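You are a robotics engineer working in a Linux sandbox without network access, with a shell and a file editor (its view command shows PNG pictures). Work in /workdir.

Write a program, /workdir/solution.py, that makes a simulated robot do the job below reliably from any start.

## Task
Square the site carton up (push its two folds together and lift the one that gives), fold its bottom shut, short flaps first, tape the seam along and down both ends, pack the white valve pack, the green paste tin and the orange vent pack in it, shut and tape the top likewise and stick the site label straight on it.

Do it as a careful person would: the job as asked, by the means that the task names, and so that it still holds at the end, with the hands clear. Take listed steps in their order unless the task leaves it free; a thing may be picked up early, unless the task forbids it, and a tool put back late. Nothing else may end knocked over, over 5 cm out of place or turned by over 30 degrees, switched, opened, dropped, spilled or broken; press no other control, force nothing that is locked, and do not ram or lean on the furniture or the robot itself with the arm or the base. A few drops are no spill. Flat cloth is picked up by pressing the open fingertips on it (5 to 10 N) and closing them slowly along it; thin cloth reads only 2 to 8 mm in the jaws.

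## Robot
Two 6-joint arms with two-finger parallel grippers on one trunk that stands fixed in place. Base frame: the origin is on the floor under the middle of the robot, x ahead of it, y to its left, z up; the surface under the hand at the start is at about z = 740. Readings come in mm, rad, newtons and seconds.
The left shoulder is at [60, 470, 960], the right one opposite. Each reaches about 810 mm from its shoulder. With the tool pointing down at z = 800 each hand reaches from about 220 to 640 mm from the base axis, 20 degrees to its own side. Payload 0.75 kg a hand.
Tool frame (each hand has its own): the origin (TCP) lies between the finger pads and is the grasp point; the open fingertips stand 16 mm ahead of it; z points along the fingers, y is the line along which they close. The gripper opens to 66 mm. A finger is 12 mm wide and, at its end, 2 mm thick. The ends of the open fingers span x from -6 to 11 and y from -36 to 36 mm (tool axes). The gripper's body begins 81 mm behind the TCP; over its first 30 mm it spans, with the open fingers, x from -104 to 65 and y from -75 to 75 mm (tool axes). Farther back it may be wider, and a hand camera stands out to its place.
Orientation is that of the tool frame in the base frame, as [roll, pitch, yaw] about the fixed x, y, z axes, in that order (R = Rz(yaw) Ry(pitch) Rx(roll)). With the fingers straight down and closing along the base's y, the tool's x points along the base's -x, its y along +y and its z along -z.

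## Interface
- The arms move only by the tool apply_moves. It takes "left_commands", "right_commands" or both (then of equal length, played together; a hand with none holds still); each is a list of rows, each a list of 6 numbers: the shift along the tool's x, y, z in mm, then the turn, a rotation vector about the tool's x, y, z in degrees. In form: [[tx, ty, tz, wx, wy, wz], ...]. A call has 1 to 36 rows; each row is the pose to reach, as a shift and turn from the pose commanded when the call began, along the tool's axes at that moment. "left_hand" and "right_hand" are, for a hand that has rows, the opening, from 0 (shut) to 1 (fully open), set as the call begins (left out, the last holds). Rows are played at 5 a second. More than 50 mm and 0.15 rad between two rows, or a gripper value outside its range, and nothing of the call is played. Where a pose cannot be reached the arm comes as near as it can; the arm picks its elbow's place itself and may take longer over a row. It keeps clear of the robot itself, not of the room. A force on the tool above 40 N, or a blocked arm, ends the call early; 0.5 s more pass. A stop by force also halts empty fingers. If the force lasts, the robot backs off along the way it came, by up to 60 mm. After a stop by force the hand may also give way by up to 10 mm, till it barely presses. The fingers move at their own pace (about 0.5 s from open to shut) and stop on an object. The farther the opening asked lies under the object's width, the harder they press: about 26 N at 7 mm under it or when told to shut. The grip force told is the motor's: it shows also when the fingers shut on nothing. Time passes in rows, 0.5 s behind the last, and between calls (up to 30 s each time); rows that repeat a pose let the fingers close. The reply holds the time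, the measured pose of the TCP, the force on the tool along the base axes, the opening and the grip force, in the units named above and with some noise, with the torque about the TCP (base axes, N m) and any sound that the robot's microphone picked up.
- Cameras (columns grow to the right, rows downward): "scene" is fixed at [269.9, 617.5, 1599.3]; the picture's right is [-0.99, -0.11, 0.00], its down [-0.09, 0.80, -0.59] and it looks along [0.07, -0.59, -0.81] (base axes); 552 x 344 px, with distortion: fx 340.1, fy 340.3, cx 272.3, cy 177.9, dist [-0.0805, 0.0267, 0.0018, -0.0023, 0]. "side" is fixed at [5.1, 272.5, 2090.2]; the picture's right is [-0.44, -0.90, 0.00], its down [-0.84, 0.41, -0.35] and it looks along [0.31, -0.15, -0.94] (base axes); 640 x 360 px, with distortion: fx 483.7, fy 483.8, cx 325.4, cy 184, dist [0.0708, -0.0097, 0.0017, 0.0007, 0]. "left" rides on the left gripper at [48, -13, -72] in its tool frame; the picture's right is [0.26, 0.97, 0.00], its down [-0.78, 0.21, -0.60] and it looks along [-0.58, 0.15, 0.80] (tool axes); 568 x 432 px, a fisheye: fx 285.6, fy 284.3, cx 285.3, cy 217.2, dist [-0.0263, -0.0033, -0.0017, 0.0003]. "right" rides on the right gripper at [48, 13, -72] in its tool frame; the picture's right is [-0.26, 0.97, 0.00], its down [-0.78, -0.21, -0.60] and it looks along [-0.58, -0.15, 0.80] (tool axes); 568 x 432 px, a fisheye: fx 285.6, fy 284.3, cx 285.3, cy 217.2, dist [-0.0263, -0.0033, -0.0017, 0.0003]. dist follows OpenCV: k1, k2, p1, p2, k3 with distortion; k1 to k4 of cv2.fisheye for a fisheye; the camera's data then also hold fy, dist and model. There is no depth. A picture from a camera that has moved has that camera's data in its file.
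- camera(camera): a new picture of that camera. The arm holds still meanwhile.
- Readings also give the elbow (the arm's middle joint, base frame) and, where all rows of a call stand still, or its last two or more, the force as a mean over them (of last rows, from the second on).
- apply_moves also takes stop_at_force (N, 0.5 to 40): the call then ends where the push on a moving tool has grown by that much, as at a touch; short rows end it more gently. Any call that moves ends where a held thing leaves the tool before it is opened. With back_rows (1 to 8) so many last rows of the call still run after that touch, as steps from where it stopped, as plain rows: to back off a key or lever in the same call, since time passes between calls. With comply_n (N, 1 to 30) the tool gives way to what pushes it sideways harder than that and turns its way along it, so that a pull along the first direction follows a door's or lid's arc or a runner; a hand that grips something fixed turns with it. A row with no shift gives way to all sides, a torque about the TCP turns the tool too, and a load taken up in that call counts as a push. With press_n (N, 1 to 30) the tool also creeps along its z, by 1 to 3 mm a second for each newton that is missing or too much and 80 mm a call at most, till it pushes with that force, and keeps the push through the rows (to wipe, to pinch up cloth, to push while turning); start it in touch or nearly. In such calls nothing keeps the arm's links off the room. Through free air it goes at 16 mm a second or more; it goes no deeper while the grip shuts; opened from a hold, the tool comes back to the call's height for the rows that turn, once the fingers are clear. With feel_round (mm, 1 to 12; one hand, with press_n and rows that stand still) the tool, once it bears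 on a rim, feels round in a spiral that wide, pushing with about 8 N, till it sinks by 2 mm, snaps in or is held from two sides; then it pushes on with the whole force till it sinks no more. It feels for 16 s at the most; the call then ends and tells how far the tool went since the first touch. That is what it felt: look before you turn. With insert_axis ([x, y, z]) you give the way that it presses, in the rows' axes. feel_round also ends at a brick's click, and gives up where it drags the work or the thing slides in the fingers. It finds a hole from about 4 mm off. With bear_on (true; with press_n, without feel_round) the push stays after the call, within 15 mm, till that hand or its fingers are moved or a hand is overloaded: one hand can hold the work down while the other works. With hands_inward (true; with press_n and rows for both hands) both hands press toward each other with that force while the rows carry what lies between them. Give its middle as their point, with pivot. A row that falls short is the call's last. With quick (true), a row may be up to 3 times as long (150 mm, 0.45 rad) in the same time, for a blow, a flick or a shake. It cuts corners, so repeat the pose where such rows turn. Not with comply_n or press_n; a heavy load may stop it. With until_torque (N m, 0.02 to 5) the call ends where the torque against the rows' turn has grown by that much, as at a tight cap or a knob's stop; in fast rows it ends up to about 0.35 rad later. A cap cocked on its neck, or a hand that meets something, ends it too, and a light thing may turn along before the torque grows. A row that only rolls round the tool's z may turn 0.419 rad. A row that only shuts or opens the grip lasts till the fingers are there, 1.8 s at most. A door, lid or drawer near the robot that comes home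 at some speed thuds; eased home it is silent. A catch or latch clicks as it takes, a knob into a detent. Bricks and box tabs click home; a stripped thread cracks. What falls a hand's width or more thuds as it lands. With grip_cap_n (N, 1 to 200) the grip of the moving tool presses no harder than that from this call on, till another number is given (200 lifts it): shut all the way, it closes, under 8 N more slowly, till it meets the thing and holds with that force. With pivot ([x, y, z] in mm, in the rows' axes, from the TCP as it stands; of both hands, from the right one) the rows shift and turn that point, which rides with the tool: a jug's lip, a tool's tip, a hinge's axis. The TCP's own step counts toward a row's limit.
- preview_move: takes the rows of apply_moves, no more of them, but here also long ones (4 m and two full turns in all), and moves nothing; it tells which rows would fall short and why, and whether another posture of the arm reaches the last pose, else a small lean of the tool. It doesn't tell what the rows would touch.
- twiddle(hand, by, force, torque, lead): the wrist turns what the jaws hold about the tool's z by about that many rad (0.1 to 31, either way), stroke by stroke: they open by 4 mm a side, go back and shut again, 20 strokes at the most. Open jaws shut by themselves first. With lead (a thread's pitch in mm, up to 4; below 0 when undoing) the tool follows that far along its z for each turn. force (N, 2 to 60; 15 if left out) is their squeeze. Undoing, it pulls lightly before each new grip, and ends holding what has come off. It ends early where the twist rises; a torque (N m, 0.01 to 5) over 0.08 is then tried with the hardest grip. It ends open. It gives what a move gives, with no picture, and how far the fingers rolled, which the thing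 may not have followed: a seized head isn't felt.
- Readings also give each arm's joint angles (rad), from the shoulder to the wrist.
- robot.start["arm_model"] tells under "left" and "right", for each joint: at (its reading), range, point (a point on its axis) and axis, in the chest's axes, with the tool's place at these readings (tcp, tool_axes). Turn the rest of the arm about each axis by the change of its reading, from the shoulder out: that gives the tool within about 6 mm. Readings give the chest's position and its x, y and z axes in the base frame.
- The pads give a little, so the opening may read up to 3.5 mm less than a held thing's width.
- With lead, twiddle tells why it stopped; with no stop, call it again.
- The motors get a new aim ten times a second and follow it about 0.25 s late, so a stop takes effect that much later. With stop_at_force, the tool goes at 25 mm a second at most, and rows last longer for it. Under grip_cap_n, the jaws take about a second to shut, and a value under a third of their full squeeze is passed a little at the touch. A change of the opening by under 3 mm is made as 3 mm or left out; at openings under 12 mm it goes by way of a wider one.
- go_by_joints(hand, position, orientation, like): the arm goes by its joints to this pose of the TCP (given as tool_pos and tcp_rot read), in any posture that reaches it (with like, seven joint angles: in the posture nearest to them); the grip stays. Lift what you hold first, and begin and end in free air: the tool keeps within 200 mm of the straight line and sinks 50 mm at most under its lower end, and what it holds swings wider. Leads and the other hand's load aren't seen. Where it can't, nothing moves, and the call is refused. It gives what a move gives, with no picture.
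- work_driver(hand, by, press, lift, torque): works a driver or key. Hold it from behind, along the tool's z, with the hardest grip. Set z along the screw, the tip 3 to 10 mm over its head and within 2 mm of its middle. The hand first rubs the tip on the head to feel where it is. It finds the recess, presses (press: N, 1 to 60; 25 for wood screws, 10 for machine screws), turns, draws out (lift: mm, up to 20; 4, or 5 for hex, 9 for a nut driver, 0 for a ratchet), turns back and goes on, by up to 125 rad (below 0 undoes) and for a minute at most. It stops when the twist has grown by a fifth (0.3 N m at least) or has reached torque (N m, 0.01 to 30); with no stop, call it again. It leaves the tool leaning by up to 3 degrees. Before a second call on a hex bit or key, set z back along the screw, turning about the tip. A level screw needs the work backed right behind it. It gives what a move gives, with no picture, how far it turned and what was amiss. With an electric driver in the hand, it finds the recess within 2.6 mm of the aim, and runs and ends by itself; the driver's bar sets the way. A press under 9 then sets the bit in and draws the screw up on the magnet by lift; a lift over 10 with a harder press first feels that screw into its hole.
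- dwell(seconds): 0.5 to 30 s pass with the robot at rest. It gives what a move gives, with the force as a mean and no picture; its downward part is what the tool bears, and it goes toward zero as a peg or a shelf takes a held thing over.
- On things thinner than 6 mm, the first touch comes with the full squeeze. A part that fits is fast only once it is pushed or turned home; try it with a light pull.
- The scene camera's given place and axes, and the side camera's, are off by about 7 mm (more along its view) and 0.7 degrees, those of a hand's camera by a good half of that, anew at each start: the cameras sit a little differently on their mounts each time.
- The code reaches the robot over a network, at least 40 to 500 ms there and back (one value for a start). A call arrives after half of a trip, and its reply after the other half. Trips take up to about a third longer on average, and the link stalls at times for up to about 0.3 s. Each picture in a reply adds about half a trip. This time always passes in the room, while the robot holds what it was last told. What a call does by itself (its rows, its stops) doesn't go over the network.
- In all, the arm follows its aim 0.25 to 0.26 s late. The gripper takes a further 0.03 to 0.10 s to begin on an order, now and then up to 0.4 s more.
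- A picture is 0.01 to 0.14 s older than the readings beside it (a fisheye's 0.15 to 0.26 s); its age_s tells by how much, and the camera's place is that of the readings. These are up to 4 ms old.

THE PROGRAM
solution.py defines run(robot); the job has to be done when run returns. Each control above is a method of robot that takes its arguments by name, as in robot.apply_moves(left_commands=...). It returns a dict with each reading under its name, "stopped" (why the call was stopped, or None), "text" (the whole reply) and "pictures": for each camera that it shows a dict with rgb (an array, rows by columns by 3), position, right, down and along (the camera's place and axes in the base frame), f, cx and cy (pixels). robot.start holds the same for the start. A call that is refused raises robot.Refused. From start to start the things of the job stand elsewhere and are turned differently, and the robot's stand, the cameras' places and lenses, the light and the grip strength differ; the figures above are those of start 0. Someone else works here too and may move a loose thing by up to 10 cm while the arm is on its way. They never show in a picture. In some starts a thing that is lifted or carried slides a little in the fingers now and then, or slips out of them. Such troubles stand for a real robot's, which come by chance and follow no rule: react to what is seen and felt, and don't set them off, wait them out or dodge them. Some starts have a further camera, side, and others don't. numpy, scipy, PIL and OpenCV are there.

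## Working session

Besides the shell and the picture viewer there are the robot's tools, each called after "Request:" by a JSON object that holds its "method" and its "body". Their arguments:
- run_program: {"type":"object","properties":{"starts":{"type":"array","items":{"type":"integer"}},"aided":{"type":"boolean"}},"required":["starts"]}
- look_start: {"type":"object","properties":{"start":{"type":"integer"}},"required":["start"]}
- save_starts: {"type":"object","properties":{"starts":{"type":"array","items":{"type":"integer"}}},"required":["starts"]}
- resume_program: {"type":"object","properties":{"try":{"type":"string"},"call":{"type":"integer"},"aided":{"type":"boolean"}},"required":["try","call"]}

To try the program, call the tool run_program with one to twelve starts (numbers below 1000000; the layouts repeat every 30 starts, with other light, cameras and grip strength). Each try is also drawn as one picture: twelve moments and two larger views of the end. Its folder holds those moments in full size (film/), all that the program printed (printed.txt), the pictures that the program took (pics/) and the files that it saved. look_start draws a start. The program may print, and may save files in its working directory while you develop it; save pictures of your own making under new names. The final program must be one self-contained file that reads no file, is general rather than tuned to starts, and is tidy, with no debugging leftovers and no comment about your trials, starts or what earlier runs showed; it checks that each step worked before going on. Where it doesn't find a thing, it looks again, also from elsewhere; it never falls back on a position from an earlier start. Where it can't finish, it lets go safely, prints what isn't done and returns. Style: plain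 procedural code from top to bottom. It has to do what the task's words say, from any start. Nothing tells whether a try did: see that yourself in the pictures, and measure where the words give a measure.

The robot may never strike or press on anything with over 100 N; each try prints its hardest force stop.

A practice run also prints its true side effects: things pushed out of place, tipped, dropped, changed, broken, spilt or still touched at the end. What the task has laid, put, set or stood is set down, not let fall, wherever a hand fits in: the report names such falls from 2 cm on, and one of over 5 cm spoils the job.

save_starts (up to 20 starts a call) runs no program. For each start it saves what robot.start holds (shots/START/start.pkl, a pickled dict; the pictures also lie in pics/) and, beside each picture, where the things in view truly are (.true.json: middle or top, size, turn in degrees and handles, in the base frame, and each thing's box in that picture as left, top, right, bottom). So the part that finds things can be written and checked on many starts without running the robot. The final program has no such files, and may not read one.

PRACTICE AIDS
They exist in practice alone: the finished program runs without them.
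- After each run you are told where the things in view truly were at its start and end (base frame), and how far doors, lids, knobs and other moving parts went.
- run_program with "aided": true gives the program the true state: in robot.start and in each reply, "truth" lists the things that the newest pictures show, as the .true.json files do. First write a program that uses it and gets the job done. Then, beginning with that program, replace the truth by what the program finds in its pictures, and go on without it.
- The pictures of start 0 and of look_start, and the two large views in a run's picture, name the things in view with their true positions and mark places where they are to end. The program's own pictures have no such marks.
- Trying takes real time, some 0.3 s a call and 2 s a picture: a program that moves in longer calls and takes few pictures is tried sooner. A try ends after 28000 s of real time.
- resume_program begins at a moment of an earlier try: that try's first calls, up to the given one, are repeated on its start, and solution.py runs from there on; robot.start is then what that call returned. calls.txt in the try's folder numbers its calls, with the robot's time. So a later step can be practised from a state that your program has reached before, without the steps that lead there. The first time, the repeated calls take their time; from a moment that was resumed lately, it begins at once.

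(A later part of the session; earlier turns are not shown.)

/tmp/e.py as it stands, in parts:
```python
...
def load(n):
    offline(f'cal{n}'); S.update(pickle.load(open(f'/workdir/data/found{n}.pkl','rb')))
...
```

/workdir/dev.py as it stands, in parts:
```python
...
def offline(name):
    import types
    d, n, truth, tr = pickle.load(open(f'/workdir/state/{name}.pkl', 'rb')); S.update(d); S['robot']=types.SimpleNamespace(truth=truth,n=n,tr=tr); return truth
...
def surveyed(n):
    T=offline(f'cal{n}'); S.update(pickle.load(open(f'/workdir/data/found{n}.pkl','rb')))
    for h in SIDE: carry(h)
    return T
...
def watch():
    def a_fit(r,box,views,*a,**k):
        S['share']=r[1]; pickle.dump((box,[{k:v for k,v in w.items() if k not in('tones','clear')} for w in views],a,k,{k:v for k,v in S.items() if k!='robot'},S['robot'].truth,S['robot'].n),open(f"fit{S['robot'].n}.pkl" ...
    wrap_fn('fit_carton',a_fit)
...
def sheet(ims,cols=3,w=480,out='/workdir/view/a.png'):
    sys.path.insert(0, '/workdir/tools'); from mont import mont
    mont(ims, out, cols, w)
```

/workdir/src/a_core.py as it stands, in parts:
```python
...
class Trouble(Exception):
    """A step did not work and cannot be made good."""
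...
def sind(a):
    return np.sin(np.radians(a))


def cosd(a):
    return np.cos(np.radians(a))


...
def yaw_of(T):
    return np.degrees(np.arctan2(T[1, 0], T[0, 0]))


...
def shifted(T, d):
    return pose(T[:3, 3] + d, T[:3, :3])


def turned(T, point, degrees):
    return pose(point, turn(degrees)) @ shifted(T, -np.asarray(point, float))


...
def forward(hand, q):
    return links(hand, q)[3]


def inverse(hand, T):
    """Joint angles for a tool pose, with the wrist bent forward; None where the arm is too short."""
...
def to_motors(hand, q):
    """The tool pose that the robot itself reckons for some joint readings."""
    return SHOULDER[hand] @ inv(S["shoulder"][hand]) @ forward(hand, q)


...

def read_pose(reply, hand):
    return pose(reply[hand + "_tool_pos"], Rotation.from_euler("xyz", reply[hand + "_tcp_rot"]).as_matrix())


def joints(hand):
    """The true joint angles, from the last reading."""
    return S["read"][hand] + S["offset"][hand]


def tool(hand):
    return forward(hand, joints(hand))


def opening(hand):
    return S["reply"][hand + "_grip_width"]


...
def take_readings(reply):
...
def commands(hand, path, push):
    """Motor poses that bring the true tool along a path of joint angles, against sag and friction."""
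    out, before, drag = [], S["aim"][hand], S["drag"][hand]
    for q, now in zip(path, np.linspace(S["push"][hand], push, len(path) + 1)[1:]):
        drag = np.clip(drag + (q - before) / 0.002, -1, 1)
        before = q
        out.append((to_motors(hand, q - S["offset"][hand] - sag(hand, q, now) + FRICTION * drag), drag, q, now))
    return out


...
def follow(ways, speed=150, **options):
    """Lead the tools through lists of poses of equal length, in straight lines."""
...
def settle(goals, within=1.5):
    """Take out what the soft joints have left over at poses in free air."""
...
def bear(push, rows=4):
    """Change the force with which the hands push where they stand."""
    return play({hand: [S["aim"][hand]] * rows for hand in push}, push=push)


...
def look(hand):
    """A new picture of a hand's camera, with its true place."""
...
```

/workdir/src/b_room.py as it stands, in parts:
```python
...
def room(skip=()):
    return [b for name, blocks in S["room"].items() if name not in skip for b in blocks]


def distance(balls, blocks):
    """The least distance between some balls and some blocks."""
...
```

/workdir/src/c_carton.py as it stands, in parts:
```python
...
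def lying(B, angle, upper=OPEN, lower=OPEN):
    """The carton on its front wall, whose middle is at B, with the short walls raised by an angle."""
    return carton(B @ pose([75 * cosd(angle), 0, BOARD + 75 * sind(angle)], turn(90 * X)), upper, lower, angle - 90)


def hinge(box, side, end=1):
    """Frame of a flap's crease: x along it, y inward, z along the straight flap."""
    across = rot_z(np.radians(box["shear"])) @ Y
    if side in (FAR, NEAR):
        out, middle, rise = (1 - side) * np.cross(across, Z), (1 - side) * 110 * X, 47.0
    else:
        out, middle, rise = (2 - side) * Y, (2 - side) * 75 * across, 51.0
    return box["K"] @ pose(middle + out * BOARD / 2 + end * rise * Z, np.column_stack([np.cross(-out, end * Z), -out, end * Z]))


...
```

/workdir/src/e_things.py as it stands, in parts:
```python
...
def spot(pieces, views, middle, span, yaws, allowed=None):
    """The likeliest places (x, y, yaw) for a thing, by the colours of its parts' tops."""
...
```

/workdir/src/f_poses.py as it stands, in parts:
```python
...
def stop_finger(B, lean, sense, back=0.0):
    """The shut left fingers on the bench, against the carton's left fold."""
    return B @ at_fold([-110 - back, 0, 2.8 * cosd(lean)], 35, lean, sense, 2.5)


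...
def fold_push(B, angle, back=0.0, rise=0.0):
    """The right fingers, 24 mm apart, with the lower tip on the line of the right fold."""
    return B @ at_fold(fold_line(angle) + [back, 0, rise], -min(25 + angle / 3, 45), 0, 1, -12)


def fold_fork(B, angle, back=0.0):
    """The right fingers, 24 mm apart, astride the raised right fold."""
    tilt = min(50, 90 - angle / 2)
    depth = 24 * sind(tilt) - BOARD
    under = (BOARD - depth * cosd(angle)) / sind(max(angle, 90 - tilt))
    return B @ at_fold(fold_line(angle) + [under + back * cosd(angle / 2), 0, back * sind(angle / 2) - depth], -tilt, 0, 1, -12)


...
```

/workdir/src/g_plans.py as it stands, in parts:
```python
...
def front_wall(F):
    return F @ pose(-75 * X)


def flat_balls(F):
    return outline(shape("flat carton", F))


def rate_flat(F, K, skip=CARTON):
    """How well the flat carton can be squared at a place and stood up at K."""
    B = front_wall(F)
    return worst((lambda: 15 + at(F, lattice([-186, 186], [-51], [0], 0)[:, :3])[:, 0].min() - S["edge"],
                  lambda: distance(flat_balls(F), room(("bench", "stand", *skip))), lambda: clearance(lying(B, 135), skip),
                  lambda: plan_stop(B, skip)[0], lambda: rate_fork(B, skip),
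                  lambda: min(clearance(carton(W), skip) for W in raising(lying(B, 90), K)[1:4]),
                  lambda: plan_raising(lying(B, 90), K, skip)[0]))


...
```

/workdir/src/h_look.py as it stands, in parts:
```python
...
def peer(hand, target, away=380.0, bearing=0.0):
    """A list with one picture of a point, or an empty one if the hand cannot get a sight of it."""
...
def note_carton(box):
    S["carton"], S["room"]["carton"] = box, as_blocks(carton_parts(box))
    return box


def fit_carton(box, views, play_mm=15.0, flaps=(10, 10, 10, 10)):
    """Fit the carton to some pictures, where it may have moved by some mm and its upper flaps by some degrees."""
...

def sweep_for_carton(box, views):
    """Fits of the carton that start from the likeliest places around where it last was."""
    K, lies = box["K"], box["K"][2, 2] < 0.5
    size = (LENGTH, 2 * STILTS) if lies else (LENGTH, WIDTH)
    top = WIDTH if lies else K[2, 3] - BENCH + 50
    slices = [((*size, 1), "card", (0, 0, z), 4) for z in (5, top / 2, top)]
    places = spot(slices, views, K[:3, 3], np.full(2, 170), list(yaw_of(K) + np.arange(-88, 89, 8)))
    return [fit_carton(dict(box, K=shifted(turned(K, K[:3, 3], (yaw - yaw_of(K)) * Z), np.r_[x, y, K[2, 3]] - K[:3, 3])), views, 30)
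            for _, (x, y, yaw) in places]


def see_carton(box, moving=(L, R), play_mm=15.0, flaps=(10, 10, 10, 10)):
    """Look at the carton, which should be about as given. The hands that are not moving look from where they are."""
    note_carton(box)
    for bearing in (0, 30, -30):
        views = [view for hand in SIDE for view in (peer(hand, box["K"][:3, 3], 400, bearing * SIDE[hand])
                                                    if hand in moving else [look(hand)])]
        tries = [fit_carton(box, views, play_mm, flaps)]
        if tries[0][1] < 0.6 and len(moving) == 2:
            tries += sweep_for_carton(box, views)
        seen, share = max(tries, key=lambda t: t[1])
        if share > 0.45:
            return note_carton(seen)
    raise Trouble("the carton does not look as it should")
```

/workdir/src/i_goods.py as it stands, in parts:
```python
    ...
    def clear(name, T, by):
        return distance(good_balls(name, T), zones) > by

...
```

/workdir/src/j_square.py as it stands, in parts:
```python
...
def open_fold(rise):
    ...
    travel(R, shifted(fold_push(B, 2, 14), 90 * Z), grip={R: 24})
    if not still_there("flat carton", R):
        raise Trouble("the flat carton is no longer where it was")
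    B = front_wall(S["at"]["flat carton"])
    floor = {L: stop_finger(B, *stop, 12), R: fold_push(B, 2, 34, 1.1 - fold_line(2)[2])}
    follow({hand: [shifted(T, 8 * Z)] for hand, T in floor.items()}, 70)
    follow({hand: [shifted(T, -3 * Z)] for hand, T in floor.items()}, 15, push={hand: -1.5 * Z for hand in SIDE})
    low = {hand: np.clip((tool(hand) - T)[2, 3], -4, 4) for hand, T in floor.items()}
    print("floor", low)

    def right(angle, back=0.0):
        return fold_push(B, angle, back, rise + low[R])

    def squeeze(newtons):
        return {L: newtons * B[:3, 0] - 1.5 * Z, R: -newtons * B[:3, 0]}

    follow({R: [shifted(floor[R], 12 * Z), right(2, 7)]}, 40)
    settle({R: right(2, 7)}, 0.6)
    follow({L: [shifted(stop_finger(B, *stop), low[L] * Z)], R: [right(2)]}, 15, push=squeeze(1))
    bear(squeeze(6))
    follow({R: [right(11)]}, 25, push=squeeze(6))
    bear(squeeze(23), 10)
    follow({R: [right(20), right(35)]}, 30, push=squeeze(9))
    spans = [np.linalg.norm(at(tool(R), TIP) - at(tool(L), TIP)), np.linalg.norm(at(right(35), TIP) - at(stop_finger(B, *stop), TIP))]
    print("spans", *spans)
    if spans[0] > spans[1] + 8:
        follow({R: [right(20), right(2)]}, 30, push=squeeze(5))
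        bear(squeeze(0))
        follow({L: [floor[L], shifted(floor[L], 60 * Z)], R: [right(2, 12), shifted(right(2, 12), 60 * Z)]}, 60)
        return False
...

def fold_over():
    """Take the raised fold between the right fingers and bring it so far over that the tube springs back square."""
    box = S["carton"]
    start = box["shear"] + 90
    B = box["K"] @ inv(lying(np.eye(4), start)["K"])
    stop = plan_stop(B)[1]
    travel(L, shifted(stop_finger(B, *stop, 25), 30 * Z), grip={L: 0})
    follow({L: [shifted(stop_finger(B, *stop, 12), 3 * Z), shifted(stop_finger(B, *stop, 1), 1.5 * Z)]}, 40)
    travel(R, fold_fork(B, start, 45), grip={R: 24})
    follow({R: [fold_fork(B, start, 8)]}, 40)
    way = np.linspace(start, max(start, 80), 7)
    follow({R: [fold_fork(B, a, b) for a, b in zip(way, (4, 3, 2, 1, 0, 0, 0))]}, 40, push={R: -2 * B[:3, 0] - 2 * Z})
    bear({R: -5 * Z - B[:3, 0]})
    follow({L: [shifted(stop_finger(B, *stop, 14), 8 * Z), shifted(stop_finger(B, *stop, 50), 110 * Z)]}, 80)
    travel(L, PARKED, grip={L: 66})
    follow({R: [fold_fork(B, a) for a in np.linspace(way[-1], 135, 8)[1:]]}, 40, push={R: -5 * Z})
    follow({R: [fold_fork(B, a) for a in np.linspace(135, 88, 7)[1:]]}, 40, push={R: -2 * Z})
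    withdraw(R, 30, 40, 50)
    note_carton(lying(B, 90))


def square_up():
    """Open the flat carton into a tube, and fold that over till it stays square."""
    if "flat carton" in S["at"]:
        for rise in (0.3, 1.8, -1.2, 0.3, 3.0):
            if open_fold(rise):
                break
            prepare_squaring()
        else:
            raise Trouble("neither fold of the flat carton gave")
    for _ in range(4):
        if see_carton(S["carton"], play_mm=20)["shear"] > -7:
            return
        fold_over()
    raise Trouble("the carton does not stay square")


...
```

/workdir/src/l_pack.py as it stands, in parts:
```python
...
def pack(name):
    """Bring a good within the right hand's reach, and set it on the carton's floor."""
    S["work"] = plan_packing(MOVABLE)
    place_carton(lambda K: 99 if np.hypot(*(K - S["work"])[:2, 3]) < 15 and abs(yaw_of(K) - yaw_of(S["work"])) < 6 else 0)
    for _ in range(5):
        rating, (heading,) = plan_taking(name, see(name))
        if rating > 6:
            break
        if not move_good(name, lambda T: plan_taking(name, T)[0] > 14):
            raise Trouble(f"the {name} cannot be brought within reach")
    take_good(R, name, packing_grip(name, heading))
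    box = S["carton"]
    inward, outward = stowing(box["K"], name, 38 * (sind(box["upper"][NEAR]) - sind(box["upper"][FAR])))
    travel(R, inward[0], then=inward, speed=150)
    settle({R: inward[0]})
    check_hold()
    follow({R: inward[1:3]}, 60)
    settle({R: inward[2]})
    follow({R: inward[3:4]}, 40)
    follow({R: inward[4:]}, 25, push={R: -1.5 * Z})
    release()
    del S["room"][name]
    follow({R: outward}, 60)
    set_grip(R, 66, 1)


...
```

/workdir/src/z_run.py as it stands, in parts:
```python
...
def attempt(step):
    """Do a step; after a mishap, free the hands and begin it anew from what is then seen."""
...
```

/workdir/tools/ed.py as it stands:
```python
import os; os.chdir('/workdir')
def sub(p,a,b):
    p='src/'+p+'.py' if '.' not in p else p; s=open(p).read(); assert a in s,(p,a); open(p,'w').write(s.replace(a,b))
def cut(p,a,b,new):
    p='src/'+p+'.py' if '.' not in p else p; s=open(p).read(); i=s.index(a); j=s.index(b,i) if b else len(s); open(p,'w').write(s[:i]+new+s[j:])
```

```bash
cd /workdir; cat > /tmp/h.py <<'E'
import sys; sys.path.insert(0,'/workdir')
from dev import *
for n in (0,1,2,3,5,7):
    offline(f's{n}_2'); tr=f'062_start{n}'
    for l in open(f'/workdir/runs/{tr}/trace.txt'):
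        w=l.split()
        if w[2] in('open_fold:67','open_fold:78','open_fold:79','open_fold:80','open_fold:82'):
            take_readings(pickle.load(open(f'/workdir/runs/{tr}/replies/{w[0]}.pkl','rb'))[1])
            T=tool(R); c=at(T,[[x,y,16] for x in(-3,9) for y in(-opening(R)/2,opening(R)/2)]); c=c[np.argsort(c[:,2])[:2]]
            T=tool(L); d=at(T,[[x,y,16] for x in(-3,9) for y in(-2.5,2.5)])
            print(n,w[0],w[2][-2:],'R',(c[:,2]-740).round(1),'L',np.sort(d[:,2]-740).round(1), 'span %.1f'%np.linalg.norm(at(tool(R),TIP)-at(tool(L),TIP)))
E
python3 /tmp/h.py
```

```text
0 150 67 R [0.4 0.4] L [-0.2 -0.1  2.7  2.7] span 406.0
0 152 78 R [8.3 8.3] L [-0.2 -0.1  2.7  2.7] span 376.5
0 153 78 R [7.9 7.9] L [-0.2 -0.1  2.7  2.7] span 378.3
0 154 79 R [6.9 7. ] L [-0.2 -0.1  2.7  2.7] span 362.6
0 155 80 R [6.4 6.5] L [-0.3 -0.2  2.6  2.6] span 359.3
0 157 82 R [33.2 33.3] L [-0.5 -0.4  2.4  2.4] span 358.3
1 115 67 R [-0.3 -0.3] L [-0.7 -0.7  2.1  2.2] span 407.2
1 117 78 R [8.7 8.8] L [-0.7 -0.7  2.2  2.2] span 380.0
1 118 78 R [9.2 9.3] L [-0.7 -0.7  2.2  2.2] span 379.2
1 119 78 R [6.4 6.4] L [-0.7 -0.7  2.2  2.2] span 378.8
1 120 79 R [5.  5.1] L [-0.7 -0.7  2.1  2.2] span 360.0
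1 121 80 R [5.3 5.3] L [-0.9 -0.9  1.9  2. ] span 358.7
1 123 82 R [33.5 33.5] L [-0.8 -0.7  2.1  2.1] span 358.3
1 139 67 R [-0.2 -0.2] L [-0.8 -0.8  2.1  2.1] span 406.9
1 141 78 R [8.4 8.5] L [-0.8 -0.7  2.1  2.2] span 378.7
1 142 78 R [11. 11.] L [-0.8 -0.7  2.1  2.2] span 380.4
1 143 78 R [7.3 7.4] L [-0.8 -0.7  2.1  2.2] span 379.4
1 144 79 R [9.1 9.1] L [-0.8 -0.8  2.   2. ] span 359.4
1 145 80 R [10. 10.] L [-0.7 -0.7  2.1  2.2] span 358.4
1 147 82 R [41.1 41.3] L [-0.5 -0.4  2.3  2.4] span 356.2
2 119 67 R [0.7 0.7] L [-0.8 -0.7  2.1  2.2] span 407.1
2 121 78 R [8.2 8.2] L [-0.7 -0.6  2.2  2.3] span 378.9
2 122 79 R [9.2 9.3] L [-0.6 -0.5  2.3  2.4] span 359.5
2 123 80 R [9.7 9.8] L [-0.7 -0.6  2.2  2.3] span 358.6
2 125 82 R [39.9 40. ] L [-0.8 -0.7  2.1  2.2] span 360.0
2 138 67 R [1. 1.] L [-0.6 -0.6  2.2  2.2] span 407.0
2 140 78 R [6.5 6.6] L [-0.6 -0.6  2.2  2.2] span 377.5
2 141 78 R [10.5 10.6] L [-0.6 -0.6  2.2  2.2] span 380.1
2 142 78 R [9.7 9.7] L [-0.6 -0.6  2.2  2.2] span 380.4
2 143 79 R [8.1 8.1] L [-0.6 -0.5  2.2  2.3] span 360.1
2 144 80 R [8.8 8.8] L [-0.6 -0.6  2.2  2.3] span 359.0
2 146 82 R [40.2 40.4] L [-0.6 -0.6  2.3  2.3] span 360.1
2 159 67 R [0.9 1. ] L [-0.9 -0.8  2.   2. ] span 408.4
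2 161 78 R [9.8 9.8] L [-0.8 -0.7  2.1  2.1] span 378.7
2 162 78 R [8.7 8.7] L [-0.8 -0.7  2.1  2.1] span 379.3
2 163 78 R [9.6 9.7] L [-0.8 -0.7  2.1  2.1] span 380.1
2 164 79 R [7.4 7.4] L [-0.7 -0.7  2.2  2.2] span 359.9
2 165 80 R [7.6 7.6] L [-0.7 -0.7  2.1  2.2] span 358.9
2 167 82 R [37.9 37.9] L [-0.8 -0.8  2.1  2.1] span 360.4
2 180 67 R [0.7 0.8] L [-0.7 -0.7  2.1  2.1] span 407.7
2 182 78 R [9.2 9.3] L [-0.6 -0.6  2.3  2.3] span 377.7
2 183 78 R [8.9 8.9] L [-0.6 -0.6  2.3  2.3] span 378.7
2 184 78 R [13.3 13.3] L [-0.6 -0.6  2.3  2.3] span 380.3
2 185 79 R [4.1 4.2] L [-0.7 -0.6  2.2  2.2] span 358.7
2 186 80 R [4.1 4.1] L [-0.7 -0.7  2.2  2.2] span 357.8
2 188 82 R [35.3 35.4] L [0.2 0.3 3.2 3.2] span 358.8
3 139 67 R [0.4 0.5] L [-0.4  2.   2.4  4.9] span 409.2
3 141 78 R [8.5 8.6] L [-0.3  2.1  2.6  5. ] span 380.3
3 142 79 R [7.6 7.6] L [-0.1  2.4  2.7  5.2] span 364.0
3 143 80 R [6.9 6.9] L [-0.1  2.4  2.7  5.2] span 360.5
3 145 82 R [29.5 29.6] L [-0.4  2.2  2.4  5. ] span 358.5
5 115 67 R [1.1 1.2] L [-0.7 -0.7  2.1  2.2] span 407.1
5 117 78 R [8.8 8.8] L [-0.6 -0.6  2.3  2.3] span 380.3
5 118 78 R [8.3 8.3] L [-0.6 -0.6  2.3  2.3] span 378.1
5 119 78 R [11. 11.] L [-0.6 -0.6  2.3  2.3] span 380.4
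5 120 79 R [9. 9.] L [-0.4 -0.4  2.5  2.5] span 364.4
5 121 80 R [8.8 8.8] L [-0.2 -0.2  2.6  2.6] span 359.3
5 123 82 R [35.5 35.6] L [0.1 0.1 3.  3. ] span 357.3
7 114 67 R [0.4 0.5] L [-0.8 -0.7  2.1  2.1] span 406.4
7 116 78 R [8.2 8.3] L [-0.7 -0.6  2.2  2.3] span 379.2
7 117 78 R [9.3 9.3] L [-0.7 -0.6  2.2  2.3] span 379.9
7 118 78 R [7.2 7.3] L [-0.7 -0.6  2.2  2.3] span 378.0
7 119 79 R [8.1 8.1] L [-0.7 -0.7  2.2  2.2] span 359.8
7 120 80 R [9.2 9.2] L [-0.7 -0.7  2.1  2.2] span 359.1
7 122 82 R [36.2 36.3] L [-0.6 -0.6  2.2  2.3] span 356.6
```

```bash
cd /workdir; cat > tools/fric.py <<'E'
import sys; sys.path.insert(0,'/workdir')
import dev; from dev import *
rows=[]
class Fake:
    class Refused(Exception): pass
    def __init__(s,tr,n): s.tr=tr; s.n=n
    def __getattr__(s,k):
        def g(**kw):
            s.n+=1; kind,r=pickle.load(open(f'/workdir/runs/{s.tr}/replies/{s.n}.pkl','rb')); assert kind==k,(s.n,kind,k); return r
        return g
tr0=dev.trust_reading; last={}
def tr(hand):
    if hand in last and not S['push'][hand].any() and last[hand][2]==S['robot'].n-1 or 1:
        if hand in last: rows.append((cur,hand==R,S['robot'].n,S['drag'][hand]-last[hand][0],np.degrees(joints(hand)-S['aim'][hand]),np.degrees(S['aim'][hand]-last[hand][1]),np.degrees(sag(hand,S['aim'][hand])-sag(hand,last[hand][1])),S['load'][hand][0]))
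    last[hand]=(S['drag'][hand].copy(),joints(hand),S['robot'].n); tr0(hand)
dev.trust_reading=tr
for cur in (0,1,2,3,5,7):
    offline(f's{cur}_1'); S['robot']=Fake(S['robot'].tr,S['robot'].n); last.clear()
    try:
        for k in (1,2,3): dev.attempt(STEPS[k][1])
    except Exception as e: print(cur,repr(e)[:80])
pickle.dump(rows,open('/tmp/fric.pkl','wb'))
E
python3 tools/fric.py | grep -v "^floor\|^spans\|^Mishap"; cat > /tmp/f2.py <<'E'
import pickle,numpy as np
from scipy.optimize import least_squares
np.set_printoptions(precision=2,suppress=True)
rows=pickle.load(open('/tmp/fric.pkl','rb'))
for n in (0,1,2,3,5,7):
  for h in (0,1):
    r=[x for x in rows if x[0]==n and x[1]==h and x[7]==0]; D,E,M,G=(np.array([x[k] for x in r]) for k in(3,4,5,6)); out=[]
    for j in range(6):
        f=least_squares(lambda p:D[:,j]*p[0]+G[:,j]*p[1]-E[:,j],[0,0],loss='cauchy',f_scale=0.05); out.append([*f.x,1.5*np.median(abs(f.fun)),1.5*np.median(abs(E[:,j]))])
    o=np.array(out).T; print(n,h,len(r),'over',o[0],'sag',o[1][1:3],'res',o[2],'raw',o[3])
E
python3 /tmp/f2.py
```

```text
0 AssertionError((193, 'camera', 'apply_moves'))
1 AssertionError((195, 'camera', 'apply_moves'))
2 AssertionError((126, 'camera', 'apply_moves'))
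3 AssertionError((192, 'camera', 'apply_moves'))
5 AssertionError((164, 'camera', 'apply_moves'))
7 AssertionError((164, 'camera', 'apply_moves'))
0 0 26 over [ 0.01 -0.23 -0.04  0.07 -0.03  0.17] sag [0.57 3.68] res [0.09 0.14 0.31 0.33 0.37 0.28] raw [0.1  0.23 0.5  0.37 0.43 0.5 ]
0 1 36 over [-0.01 -0.07  0.01  0.16  0.09  0.1 ] sag [-0.05  0.29] res [0.24 0.23 0.18 0.37 0.2  0.43] raw [0.23 0.24 0.18 0.41 0.27 0.42]
1 0 23 over [-0.05 -0.38 -0.   -0.14  0.01 -0.13] sag [1.21 0.37] res [0.14 0.47 0.51 0.29 0.53 0.43] raw [0.19 0.52 0.5  0.32 0.51 0.49]
1 1 42 over [ 0.03 -0.07  0.13 -0.03  0.02  0.1 ] sag [ 0.07 -0.57] res [0.17 0.29 0.36 0.29 0.24 0.27] raw [0.17 0.3  0.38 0.25 0.25 0.33]
2 0 14 over [-0.03 -0.15 -0.04 -0.03 -0.01  0.  ] sag [-0.08  1.69] res [0.07 0.1  0.15 0.33 0.28 0.36] raw [0.12 0.25 0.2  0.33 0.25 0.36]
2 1 17 over [-0.03 -0.29 -0.1   0.01 -0.01  0.09] sag [ 0.71 -2.88] res [0.16 0.21 0.13 0.21 0.12 0.14] raw [0.16 0.23 0.31 0.23 0.12 0.19]
3 0 28 over [ 0.01 -0.11 -0.02  0.05  0.24 -0.03] sag [0.87 1.46] res [0.33 0.24 0.47 0.33 0.59 0.32] raw [0.32 0.26 0.4  0.36 0.57 0.29]
3 1 30 over [ 0.07 -0.02  0.23 -0.03  0.06 -0.03] sag [-0.38 -0.57] res [0.21 0.2  0.36 0.44 0.39 0.39] raw [0.28 0.3  0.43 0.46 0.46 0.38]
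5 0 17 over [ 0.02 -0.05 -0.04  0.07 -0.04  0.12] sag [ 0.02 -1.14] res [0.08 0.35 0.24 0.1  0.28 0.2 ] raw [0.09 0.35 0.31 0.36 0.28 0.29]
5 1 30 over [-0.    0.08  0.03 -0.03  0.06 -0.06] sag [-0.15  0.97] res [0.12 0.18 0.31 0.28 0.25 0.25] raw [0.12 0.2  0.36 0.29 0.25 0.27]
7 0 19 over [ 0.03 -0.18  0.24  0.05 -0.23  0.08] sag [0.81 1.89] res [0.1  0.45 0.43 0.21 0.43 0.23] raw [0.13 0.43 0.67 0.2  0.48 0.23]
7 1 30 over [-0.06 -0.03  0.07  0.02  0.01  0.03] sag [-0.2  -1.79] res [0.3  0.19 0.33 0.38 0.28 0.29] raw [0.28 0.29 0.39 0.34 0.31 0.43]
```

```bash
cd /workdir; cat > /tmp/h.py <<'E'
import sys; sys.path.insert(0,'/workdir')
from dev import *
for n in (0,1,2,3,5,7):
    offline(f's{n}_2'); tr=f'062_start{n}'
    for l in open(f'/workdir/runs/{tr}/trace.txt'):
        w=l.split()
        if w[2] in('open_fold:82',):
            take_readings(pickle.load(open(f'/workdir/runs/{tr}/replies/{w[0]}.pkl','rb'))[1]); F=S['at']['flat carton'][:3,0]*23; o=[]
            for h in SIDE:
                q=joints(h); f=-SIDE[h]*F; g=gap(forward(h,q),forward(h,q-sag(h,q,f))); o+=[h,'%.0f mm %.1f deg'%(np.linalg.norm(g[:3]),np.linalg.norm(g[3:])),np.degrees(sag(h,q,f))]
            print(n,*o)
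E
python3 /tmp/h.py; grep -h blocked runs/0{12,29,33,45}_start4/printed.txt | cut -c1-250; grep -ho "[a-z_]* share [0-9.]*" runs/0{59,60,61}_start4/log.txt | tr '\n' ';'
```

```text
0 left 57 mm 5.1 deg [-4.8  2.   1.3 -1.4  0.6  0. ] right 57 mm 6.2 deg [-7.2  0.9  0.1 -2.5 -1.2 -0. ]
1 left 51 mm 5.3 deg [-3.   2.2  1.4 -0.9  1.6  0. ] right 69 mm 7.1 deg [-7.8  0.9 -0.1 -2.7 -1.3 -0. ]
1 left 52 mm 5.4 deg [-3.   2.2  1.4 -0.8  1.7  0. ] right 71 mm 7.3 deg [-8.   0.9 -0.1 -2.8 -1.3 -0. ]
2 left 45 mm 5.8 deg [-0.5  2.2  1.4 -0.1  2.1  0. ] right 83 mm 8.2 deg [-8.4  1.  -0.1 -2.9 -1.4 -0. ]
2 left 45 mm 5.8 deg [-0.5  2.2  1.4 -0.1  2.1  0. ] right 85 mm 8.3 deg [-8.5  1.  -0.1 -3.  -1.3 -0. ]
2 left 45 mm 5.8 deg [-0.4  2.2  1.4  0.   2.1  0. ] right 88 mm 8.5 deg [-8.7  1.  -0.1 -3.1 -1.3 -0. ]
2 left 45 mm 5.8 deg [-0.3  2.3  1.4  0.1  2.1  0. ] right 88 mm 8.5 deg [-8.7  1.  -0.1 -3.1 -1.3 -0. ]
3 left 72 mm 7.6 deg [-7.   1.6  1.1 -0.8 -1.3 -0. ] right 54 mm 5.6 deg [-6.6  1.2  0.7 -2.3 -0.6 -0. ]
5 left 82 mm 6.7 deg [-7.1  1.9  1.1 -2.1  0.4  0. ] right 44 mm 5.2 deg [-6.1  0.9  0.3 -2.2 -1.2 -0. ]
7 left 76 mm 6.2 deg [-6.1  2.   1.2 -1.9  0.8  0. ] right 59 mm 6.4 deg [-7.3  0.9  0.2 -2.6 -1.2 -0. ]
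  [call 67 stopped: stopped in row 4 (left hand): the arm was blocked (hand on something outside); the commanded pose is ]
  [call 247 stopped: stopped in row 9 (left hand): the arm was blocked (hand on something outside); the commanded pose is ]
  [call 249 stopped: stopped in row 13 (left hand): the arm was blocked (hand on something outside); the commanded pose i ]
  [call 251 stopped: stopped in row 15 (left hand): the arm was blocked (hand on something outside); the commanded pose i ]
  [call 254 stopped: stopped in row 14 (left hand): the arm was blocked (hand on something outside); the commanded pose i ]
  [call 263 stopped: stopped in row 8 (left hand): the arm was blocked; the commanded pose is now the measured one ]
  [call 265 stopped: stopped in row 12 (left hand): the arm was blocked; the commanded pose is now the measured one ]
  [call 474 stopped: stopped in row 6 (left hand): the arm was blocked (hand on something outside); the commanded pose is ]
square_up share 0.97;square_up share 0.43;square_up share 0.95;place_carton share 0.95;fold_short share 0.91;fold_short share 0.87;fold_back_flap share 0.87;fold_front_flap share 0.92;fold_front_flap share 0.91;place_carton share 0.95;fold_short share 0.91;fold_short share 0.87;fold_back_flap share 0.87;fold_front_flap share 0.92;fold_front_flap share 0.92;place_carton share 0.90;turn_over share 0.94;place_carton share 0.93;place_carton share 0.82;place_carton share 0.84;place_carton share 0.85;place_carton share 0.85;place_carton share 0.91;fold_short share 0.89;fold_short share 0.91;fold_short share 0.88;fold_back_flap share 0.85;fold_front_flap share 0.84;fold_front_flap share 0.96;place_carton share 0.89;
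```

```bash
cd /workdir; cat > /tmp/e.py <<'E'
import sys; sys.path.insert(0,'/workdir/tools')
from ed import *
sub('a_core','''    out, before, drag = [], S["aim"][hand], S["drag"][hand]
    for q, now in zip(path, np.linspace(S["push"][hand], push, len(path) + 1)[1:]):
        drag = np.clip(drag + (q - before) / 0.002, -1, 1)
        before = q
        out.append((to_motors(hand, q - S["offset"][hand] - sag(hand, q, now) + FRICTION * drag), drag, q, now))
''','''    out, drag = [], S["drag"][hand]
    before = S["aim"][hand] - sag(hand, S["aim"][hand], S["push"][hand])
    for q, now in zip(path, np.linspace(S["push"][hand], push, len(path) + 1)[1:]):
        strained = q - sag(hand, q, now)
        drag = np.clip(drag + (strained - before) / 0.002, -1, 1)
        before = strained
        out.append((to_motors(hand, strained - S["offset"][hand] + FRICTION * drag), drag, q, now))
''')
sub('a_core','''def read_pose(''','''def strength(hand, T, way):
    """The hardest push (N) one way at a pose, before the arm takes itself for blocked."""
    q = inverse(hand, T)
    return 0.0 if q is None else 0.133 / np.abs(sag(hand, q, way) - sag(hand, q)).max()


def read_pose(''')
sub('g_plans','''def rate_flat(''','''def hardest_squeeze(B):
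    return min(25, strength(L, stop_finger(B, 0, 1), B[:3, 0]), strength(R, fold_push(B, 11), B[:3, 0]))


def rate_flat(''')
sub('g_plans','''                  lambda: distance(flat_balls(F), room(("bench", "stand", *skip))), lambda''','''                  lambda: 4 * (hardest_squeeze(B) - 19),
                  lambda: distance(flat_balls(F), room(("bench", "stand", *skip))), lambda''')
sub('j_square','''    follow({R: [shifted(floor[R], 12 * Z), right(2, 7)]}, 40)
    settle({R: right(2, 7)}, 0.6)
''','''    follow({R: [shifted(right(2, 30), 12 * Z)]}, 40)
    follow({R: [shifted(right(2, 8), 3 * Z)]}, 30)
''')
sub('j_square','bear(squeeze(23), 10)','bear(squeeze(hardest_squeeze(B)), 10)')
sub('j_square','''    print("floor", low)
''','')
sub('j_square','max(start, 80), 7)','max(start, 84), 7)')
sub('j_square','''    bear({R: -5 * Z - B[:3, 0]})''','''    bear({R: -(12 * Z + 3 * B[:3, 0]) * (1 if start < 60 else 0.4)})''')
sub('j_square','''    follow({R: [fold_fork(B, a) for a in np.linspace(way[-1], 135, 8)[1:]]}, 40, push={R: -5 * Z})
''','''    follow({R: [fold_fork(B, a) for a in (92, 100, 108)]}, 40, push={R: -7 * Z})
    follow({R: [fold_fork(B, a) for a in (117, 126, 135)]}, 40, push={R: -4 * Z})
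''')
sub('j_square','(0.3, 1.8, -1.2, 0.3, 3.0)','(1.2, 2.7, -0.3, 1.2, 4.0)')
cut('j_square','''    for _ in range(4):
        if see_carton(S["carton"], play_mm=20)''','''        fold_over()''','''    for _ in range(5):
        B = lying_on(S["carton"])
        if see_carton(S["carton"], play_mm=20, others=[lying(B, angle) for angle in (28, 60, 90)])["shear"] > -7:
            return
''')
sub('j_square','''    start = box["shear"] + 90
    B = box["K"] @ inv(lying(np.eye(4), start)["K"])
''','''    start, B = box["shear"] + 90, lying_on(box)
''')
sub('c_carton','''def hinge(''','''def lying_on(box):
    """The middle of the wall that a lying carton rests on."""
    return box["K"] @ inv(lying(np.eye(4), box["shear"] + 90)["K"])


def hinge(''')
cut('h_look','def sweep_for_carton',None,'''def sweep_for_carton(box, views):
    """Fits of the carton that start from the likeliest places around where it last was."""
    K, lies = box["K"], box["K"][2, 2] < 0.5
    size = (LENGTH, 2 * STILTS) if lies else (LENGTH, WIDTH)
    top = WIDTH * np.array([-sind(box["shear"]), 0, cosd(box["shear"])]) if lies else (K[2, 3] - BENCH + 50) * Z
    slices = [((*size, 1), "card", share * top - top[0] / 2 * X, 4) for share in (0, 0.5, 1)]
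    places = spot(slices, views, K[:3, 3], np.full(2, 170), list(yaw_of(K) + np.arange(-48, 49, 8)))
    return [fit_carton(dict(box, K=shifted(turned(K, K[:3, 3], (yaw - yaw_of(K)) * Z), np.r_[x, y, K[2, 3]] - K[:3, 3])), views, 30)
            for _, (x, y, yaw) in places]


def see_carton(box, moving=(L, R), play_mm=15.0, flaps=(10, 10, 10, 10), others=()):
    """Look at the carton, which should be about as given, or else like one of some others.

    The hands that are not moving look from where they are."""
    note_carton(box)
    for bearing in (0, 30, -30):
        views = [view for hand in SIDE for view in (peer(hand, box["K"][:3, 3], 400, bearing * SIDE[hand])
                                                    if hand in moving else [look(hand)])]
        seen, share = fit_carton(box, views, play_mm, flaps)
        for guess in (box, *others):
            if share < 0.78:
                tries = [(seen, share), fit_carton(guess, views, 35, flaps)] + sweep_for_carton(guess, views) * (len(moving) == 2)
                seen, share = fit_carton(max(tries, key=lambda t: t[1])[0], views, 10, flaps)
        if share > 0.62:
            return note_carton(seen)
    raise Trouble("the carton does not look as it should")
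''')
sub('dev.py',"S['share']=r[1]; pickle","S['share']=r[1]; os.path.exists(f\"fit{S['robot'].n}.pkl\") or pickle")
E
python3 /tmp/e.py; cat tools/dryall.sh; cat tools/dry.py
```

```text
cd /workdir; (timeout 570 python tools/dry.py $(seq 0 2 28) > /tmp/d1.txt 2>&1 &  timeout 570 python tools/dry.py $(seq 1 2 29) > /tmp/d2.txt 2>&1; wait); cat /tmp/d1.txt /tmp/d2.txt | sed -E 's/ [0-9]+:[0-9]+\/[0-4]\b//g' | cut -c1-300
"""dry run without physics: perfect world, logs the tightest clearances per step"""
import sys; sys.path.insert(0,'/workdir')
import dev
from dev import *
G=vars(dev); TIGHT={}; COUNT={}
def fake_play(paths,grip=None,push=None,**o):
    push=push or {}; w=where(); COUNT['rows']=COUNT.get('rows',0)+len(next(iter(paths.values())))+3
    for h,x in (grip or {}).items(): S['reply'][h+'_grip_width']=x
    n=len(next(iter(paths.values())))
    for k in list(range(0,n,2))+[n-1]:
        q={h:paths[h][k] if h in paths else S['aim'][h] for h in SIDE}; B={h:arm_balls(h,q[h]) for h in SIDE}
        d={'arms':apart(B[L],B[R])}
        for h in paths:
            body=arm_balls(h,q[h],laden=False)[len(FINGER)*2:]
            for name,bl in S['room'].items(): d[h[0]+':'+name]=distance(body if name in('carton','flat carton','bench') or 'take' in w or 'stick' in w or 'set_down' in w else B[h],bl)
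            d[h[0]+':ease']=3*ease(q[h])
        for name,v in d.items():
            if v<TIGHT.get((w,name),8): TIGHT[(w,name)]=v
    for h in paths: S['aim'][h]=np.array(paths[h][-1]); S['read'][h]=S['aim'][h]-S['offset'][h]; S['push'][h]=push.get(h,np.zeros(3))
    return False
def fake_grip(hand,width,rows=3,**o):
    f=sys._getframe(1); n=f.f_code.co_name
    if width==0: width={'pinch':2.6,'take_gun':21.8}.get(n,0) if n!='take_good' else size_of(f.f_locals['name'])[1]-.6
    S['reply'][hand+'_grip_width']=width; return width
def fake_look(hand): COUNT['pics']=COUNT.get('pics',0)+1; return dict(name=hand)
def fake_find(name,*a): return True
G.update(play=fake_play,set_grip=fake_grip,look=fake_look,find=fake_find,fit=lambda shape,guess,*a,**k:(np.array(guess,float),.9,0),print=lambda *a:None)
for k,v in dict(tape_found=lambda *a:True).items(): G[k]=v
first=int(os.environ.get('FIRST',1)); last=int(os.environ.get('LAST',99))
for n in map(int,sys.argv[1:]) if sys.argv[1:] else range(30):
    S.clear(); surveyed(n); TIGHT.clear(); COUNT.clear(); out=[]; t00=time.time()
    if first>1: S.update(pickle.load(open(f'/tmp/dry{n}_{first}.pkl','rb')))
    for k in range(first,min(last+1,len(STEPS))):
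        t0=time.time(); r0=COUNT.get('rows',0)
        try: STEPS[k][1]()
        except Exception as e:
            out.append(f'\n   FAILED {k} {e!r} '+' < '.join(f'{f.name}:{f.lineno}' for f in traceback.extract_tb(e.__traceback__)[::-1])); break
        out.append(f"{k}:{(COUNT.get('rows',0)-r0)/5:.0f}/{time.time()-t0:.0f}")
        pickle.dump({k:v for k,v in S.items() if k!='robot'},open(f'/tmp/dry{n}_{k+1}.pkl','wb'))
    print(n,'pics',COUNT.get('pics'),' '.join(out)); t=[f'{w} {x} {v:.0f}' for (w,x),v in TIGHT.items() if v<float(os.environ.get('BELOW',4)) and not(x[2:]=='carton' and w.split('/')[-1] in('fold_short','carry_carton','pack','square_up'))]
    if t: print('    ','; '.join(t),flush=True)
```

```bash
cd /workdir; cat > /tmp/p.py <<'E'
import sys; sys.path.insert(0,'/workdir')
from dev import *
for n in range(30):
    S.clear(); surveyed(n); S.update(pickle.load(open(f'/tmp/dry{n}_2.pkl','rb'))); F=S['at']['flat carton']
    print(n,F[:2,3].round(),round(yaw_of(F)),'%.0f %.1f'%(rate_flat(F,S['work'],(*MOVABLE,'tape gun')),hardest_squeeze(front_wall(F))),end='; ')
E
LAST=3 bash tools/dryall.sh | grep -v "^[0-9]* pics [0-9]*$"; python3 /tmp/p.py
```

```text
0 pics 19 1:108/11
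6 pics 22 1:127/26
8 pics 19 1:105/6
12 pics 16 1:76/7
     square_up/open_fold r:tape gun 4
14 pics 13 1:70/7
16 pics 22 1:122/21
     square_up/open_fold r:tape gun 4
24 pics 19 1:100/5
1 pics 16 1:92/6
5 pics 16 1:83/5
     fold_over/travel l:feeder 2; square_up/fold_over l:feeder 2
     move_good/travel l:feeder 3
15 pics 13 1:69/8
     move_good/take_good l:feeder 3
21 pics 25 1:113/18
     square_up/open_fold l:feeder -1; fold_over/travel l:feeder 0; square_up/fold_over l:feeder -1
27 pics 16 1:79/5
0 [ 409. -170.] -80 15 24.5; 1 [ 449. -318.] -74 17 23.2; 2 [ 441. -303.] -64 17 23.3; 3 [431. -97.] -89 17 25.0; 4 [ 426. -200.] -90 17 25.0; 5 [ 406. -220.] -93 16 25.0; 6 [ 413. -254.] -70 13 23.8; 7 [ 445. -229.] -85 20 24.0; 8 [ 411. -179.] -95 17 24.1; 9 [ 440. -300.] -73 18 23.4; 10 [ 469. -151.] -90 18 23.5; 11 [ 423. -217.] -92 19 24.9; 12 [ 443. -300.] -65 16 23.1; 13 [ 446. -323.] -61 16 23.6; 14 [ 437. -300.] -71 17 23.5; 15 [ 440. -282.] -75 17 23.3; 16 [ 443. -267.] -80 18 23.5; 17 [ 468. -243.] -89 18 23.5; 18 [ 450. -232.] -84 18 23.4; 19 [ 429. -229.] -69 14 22.4; 20 [ 401. -290.] -96 16 23.0; 21 [ 420. -322.] -89 11 25.0; 22 [439. -88.] -85 18 23.6; 23 [ 448. -237.] -92 17 23.3; 24 [ 413. -227.] -95 17 23.1; 25 [ 463. -249.] -89 17 23.9; 26 [ 429. -315.] -88 16 25.0; 27 [ 456. -323.] -61 16 23.1; 28 [ 435. -241.] -78 17 23.3; 29 [ 441. -295.] -74 17 23.3; 
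```

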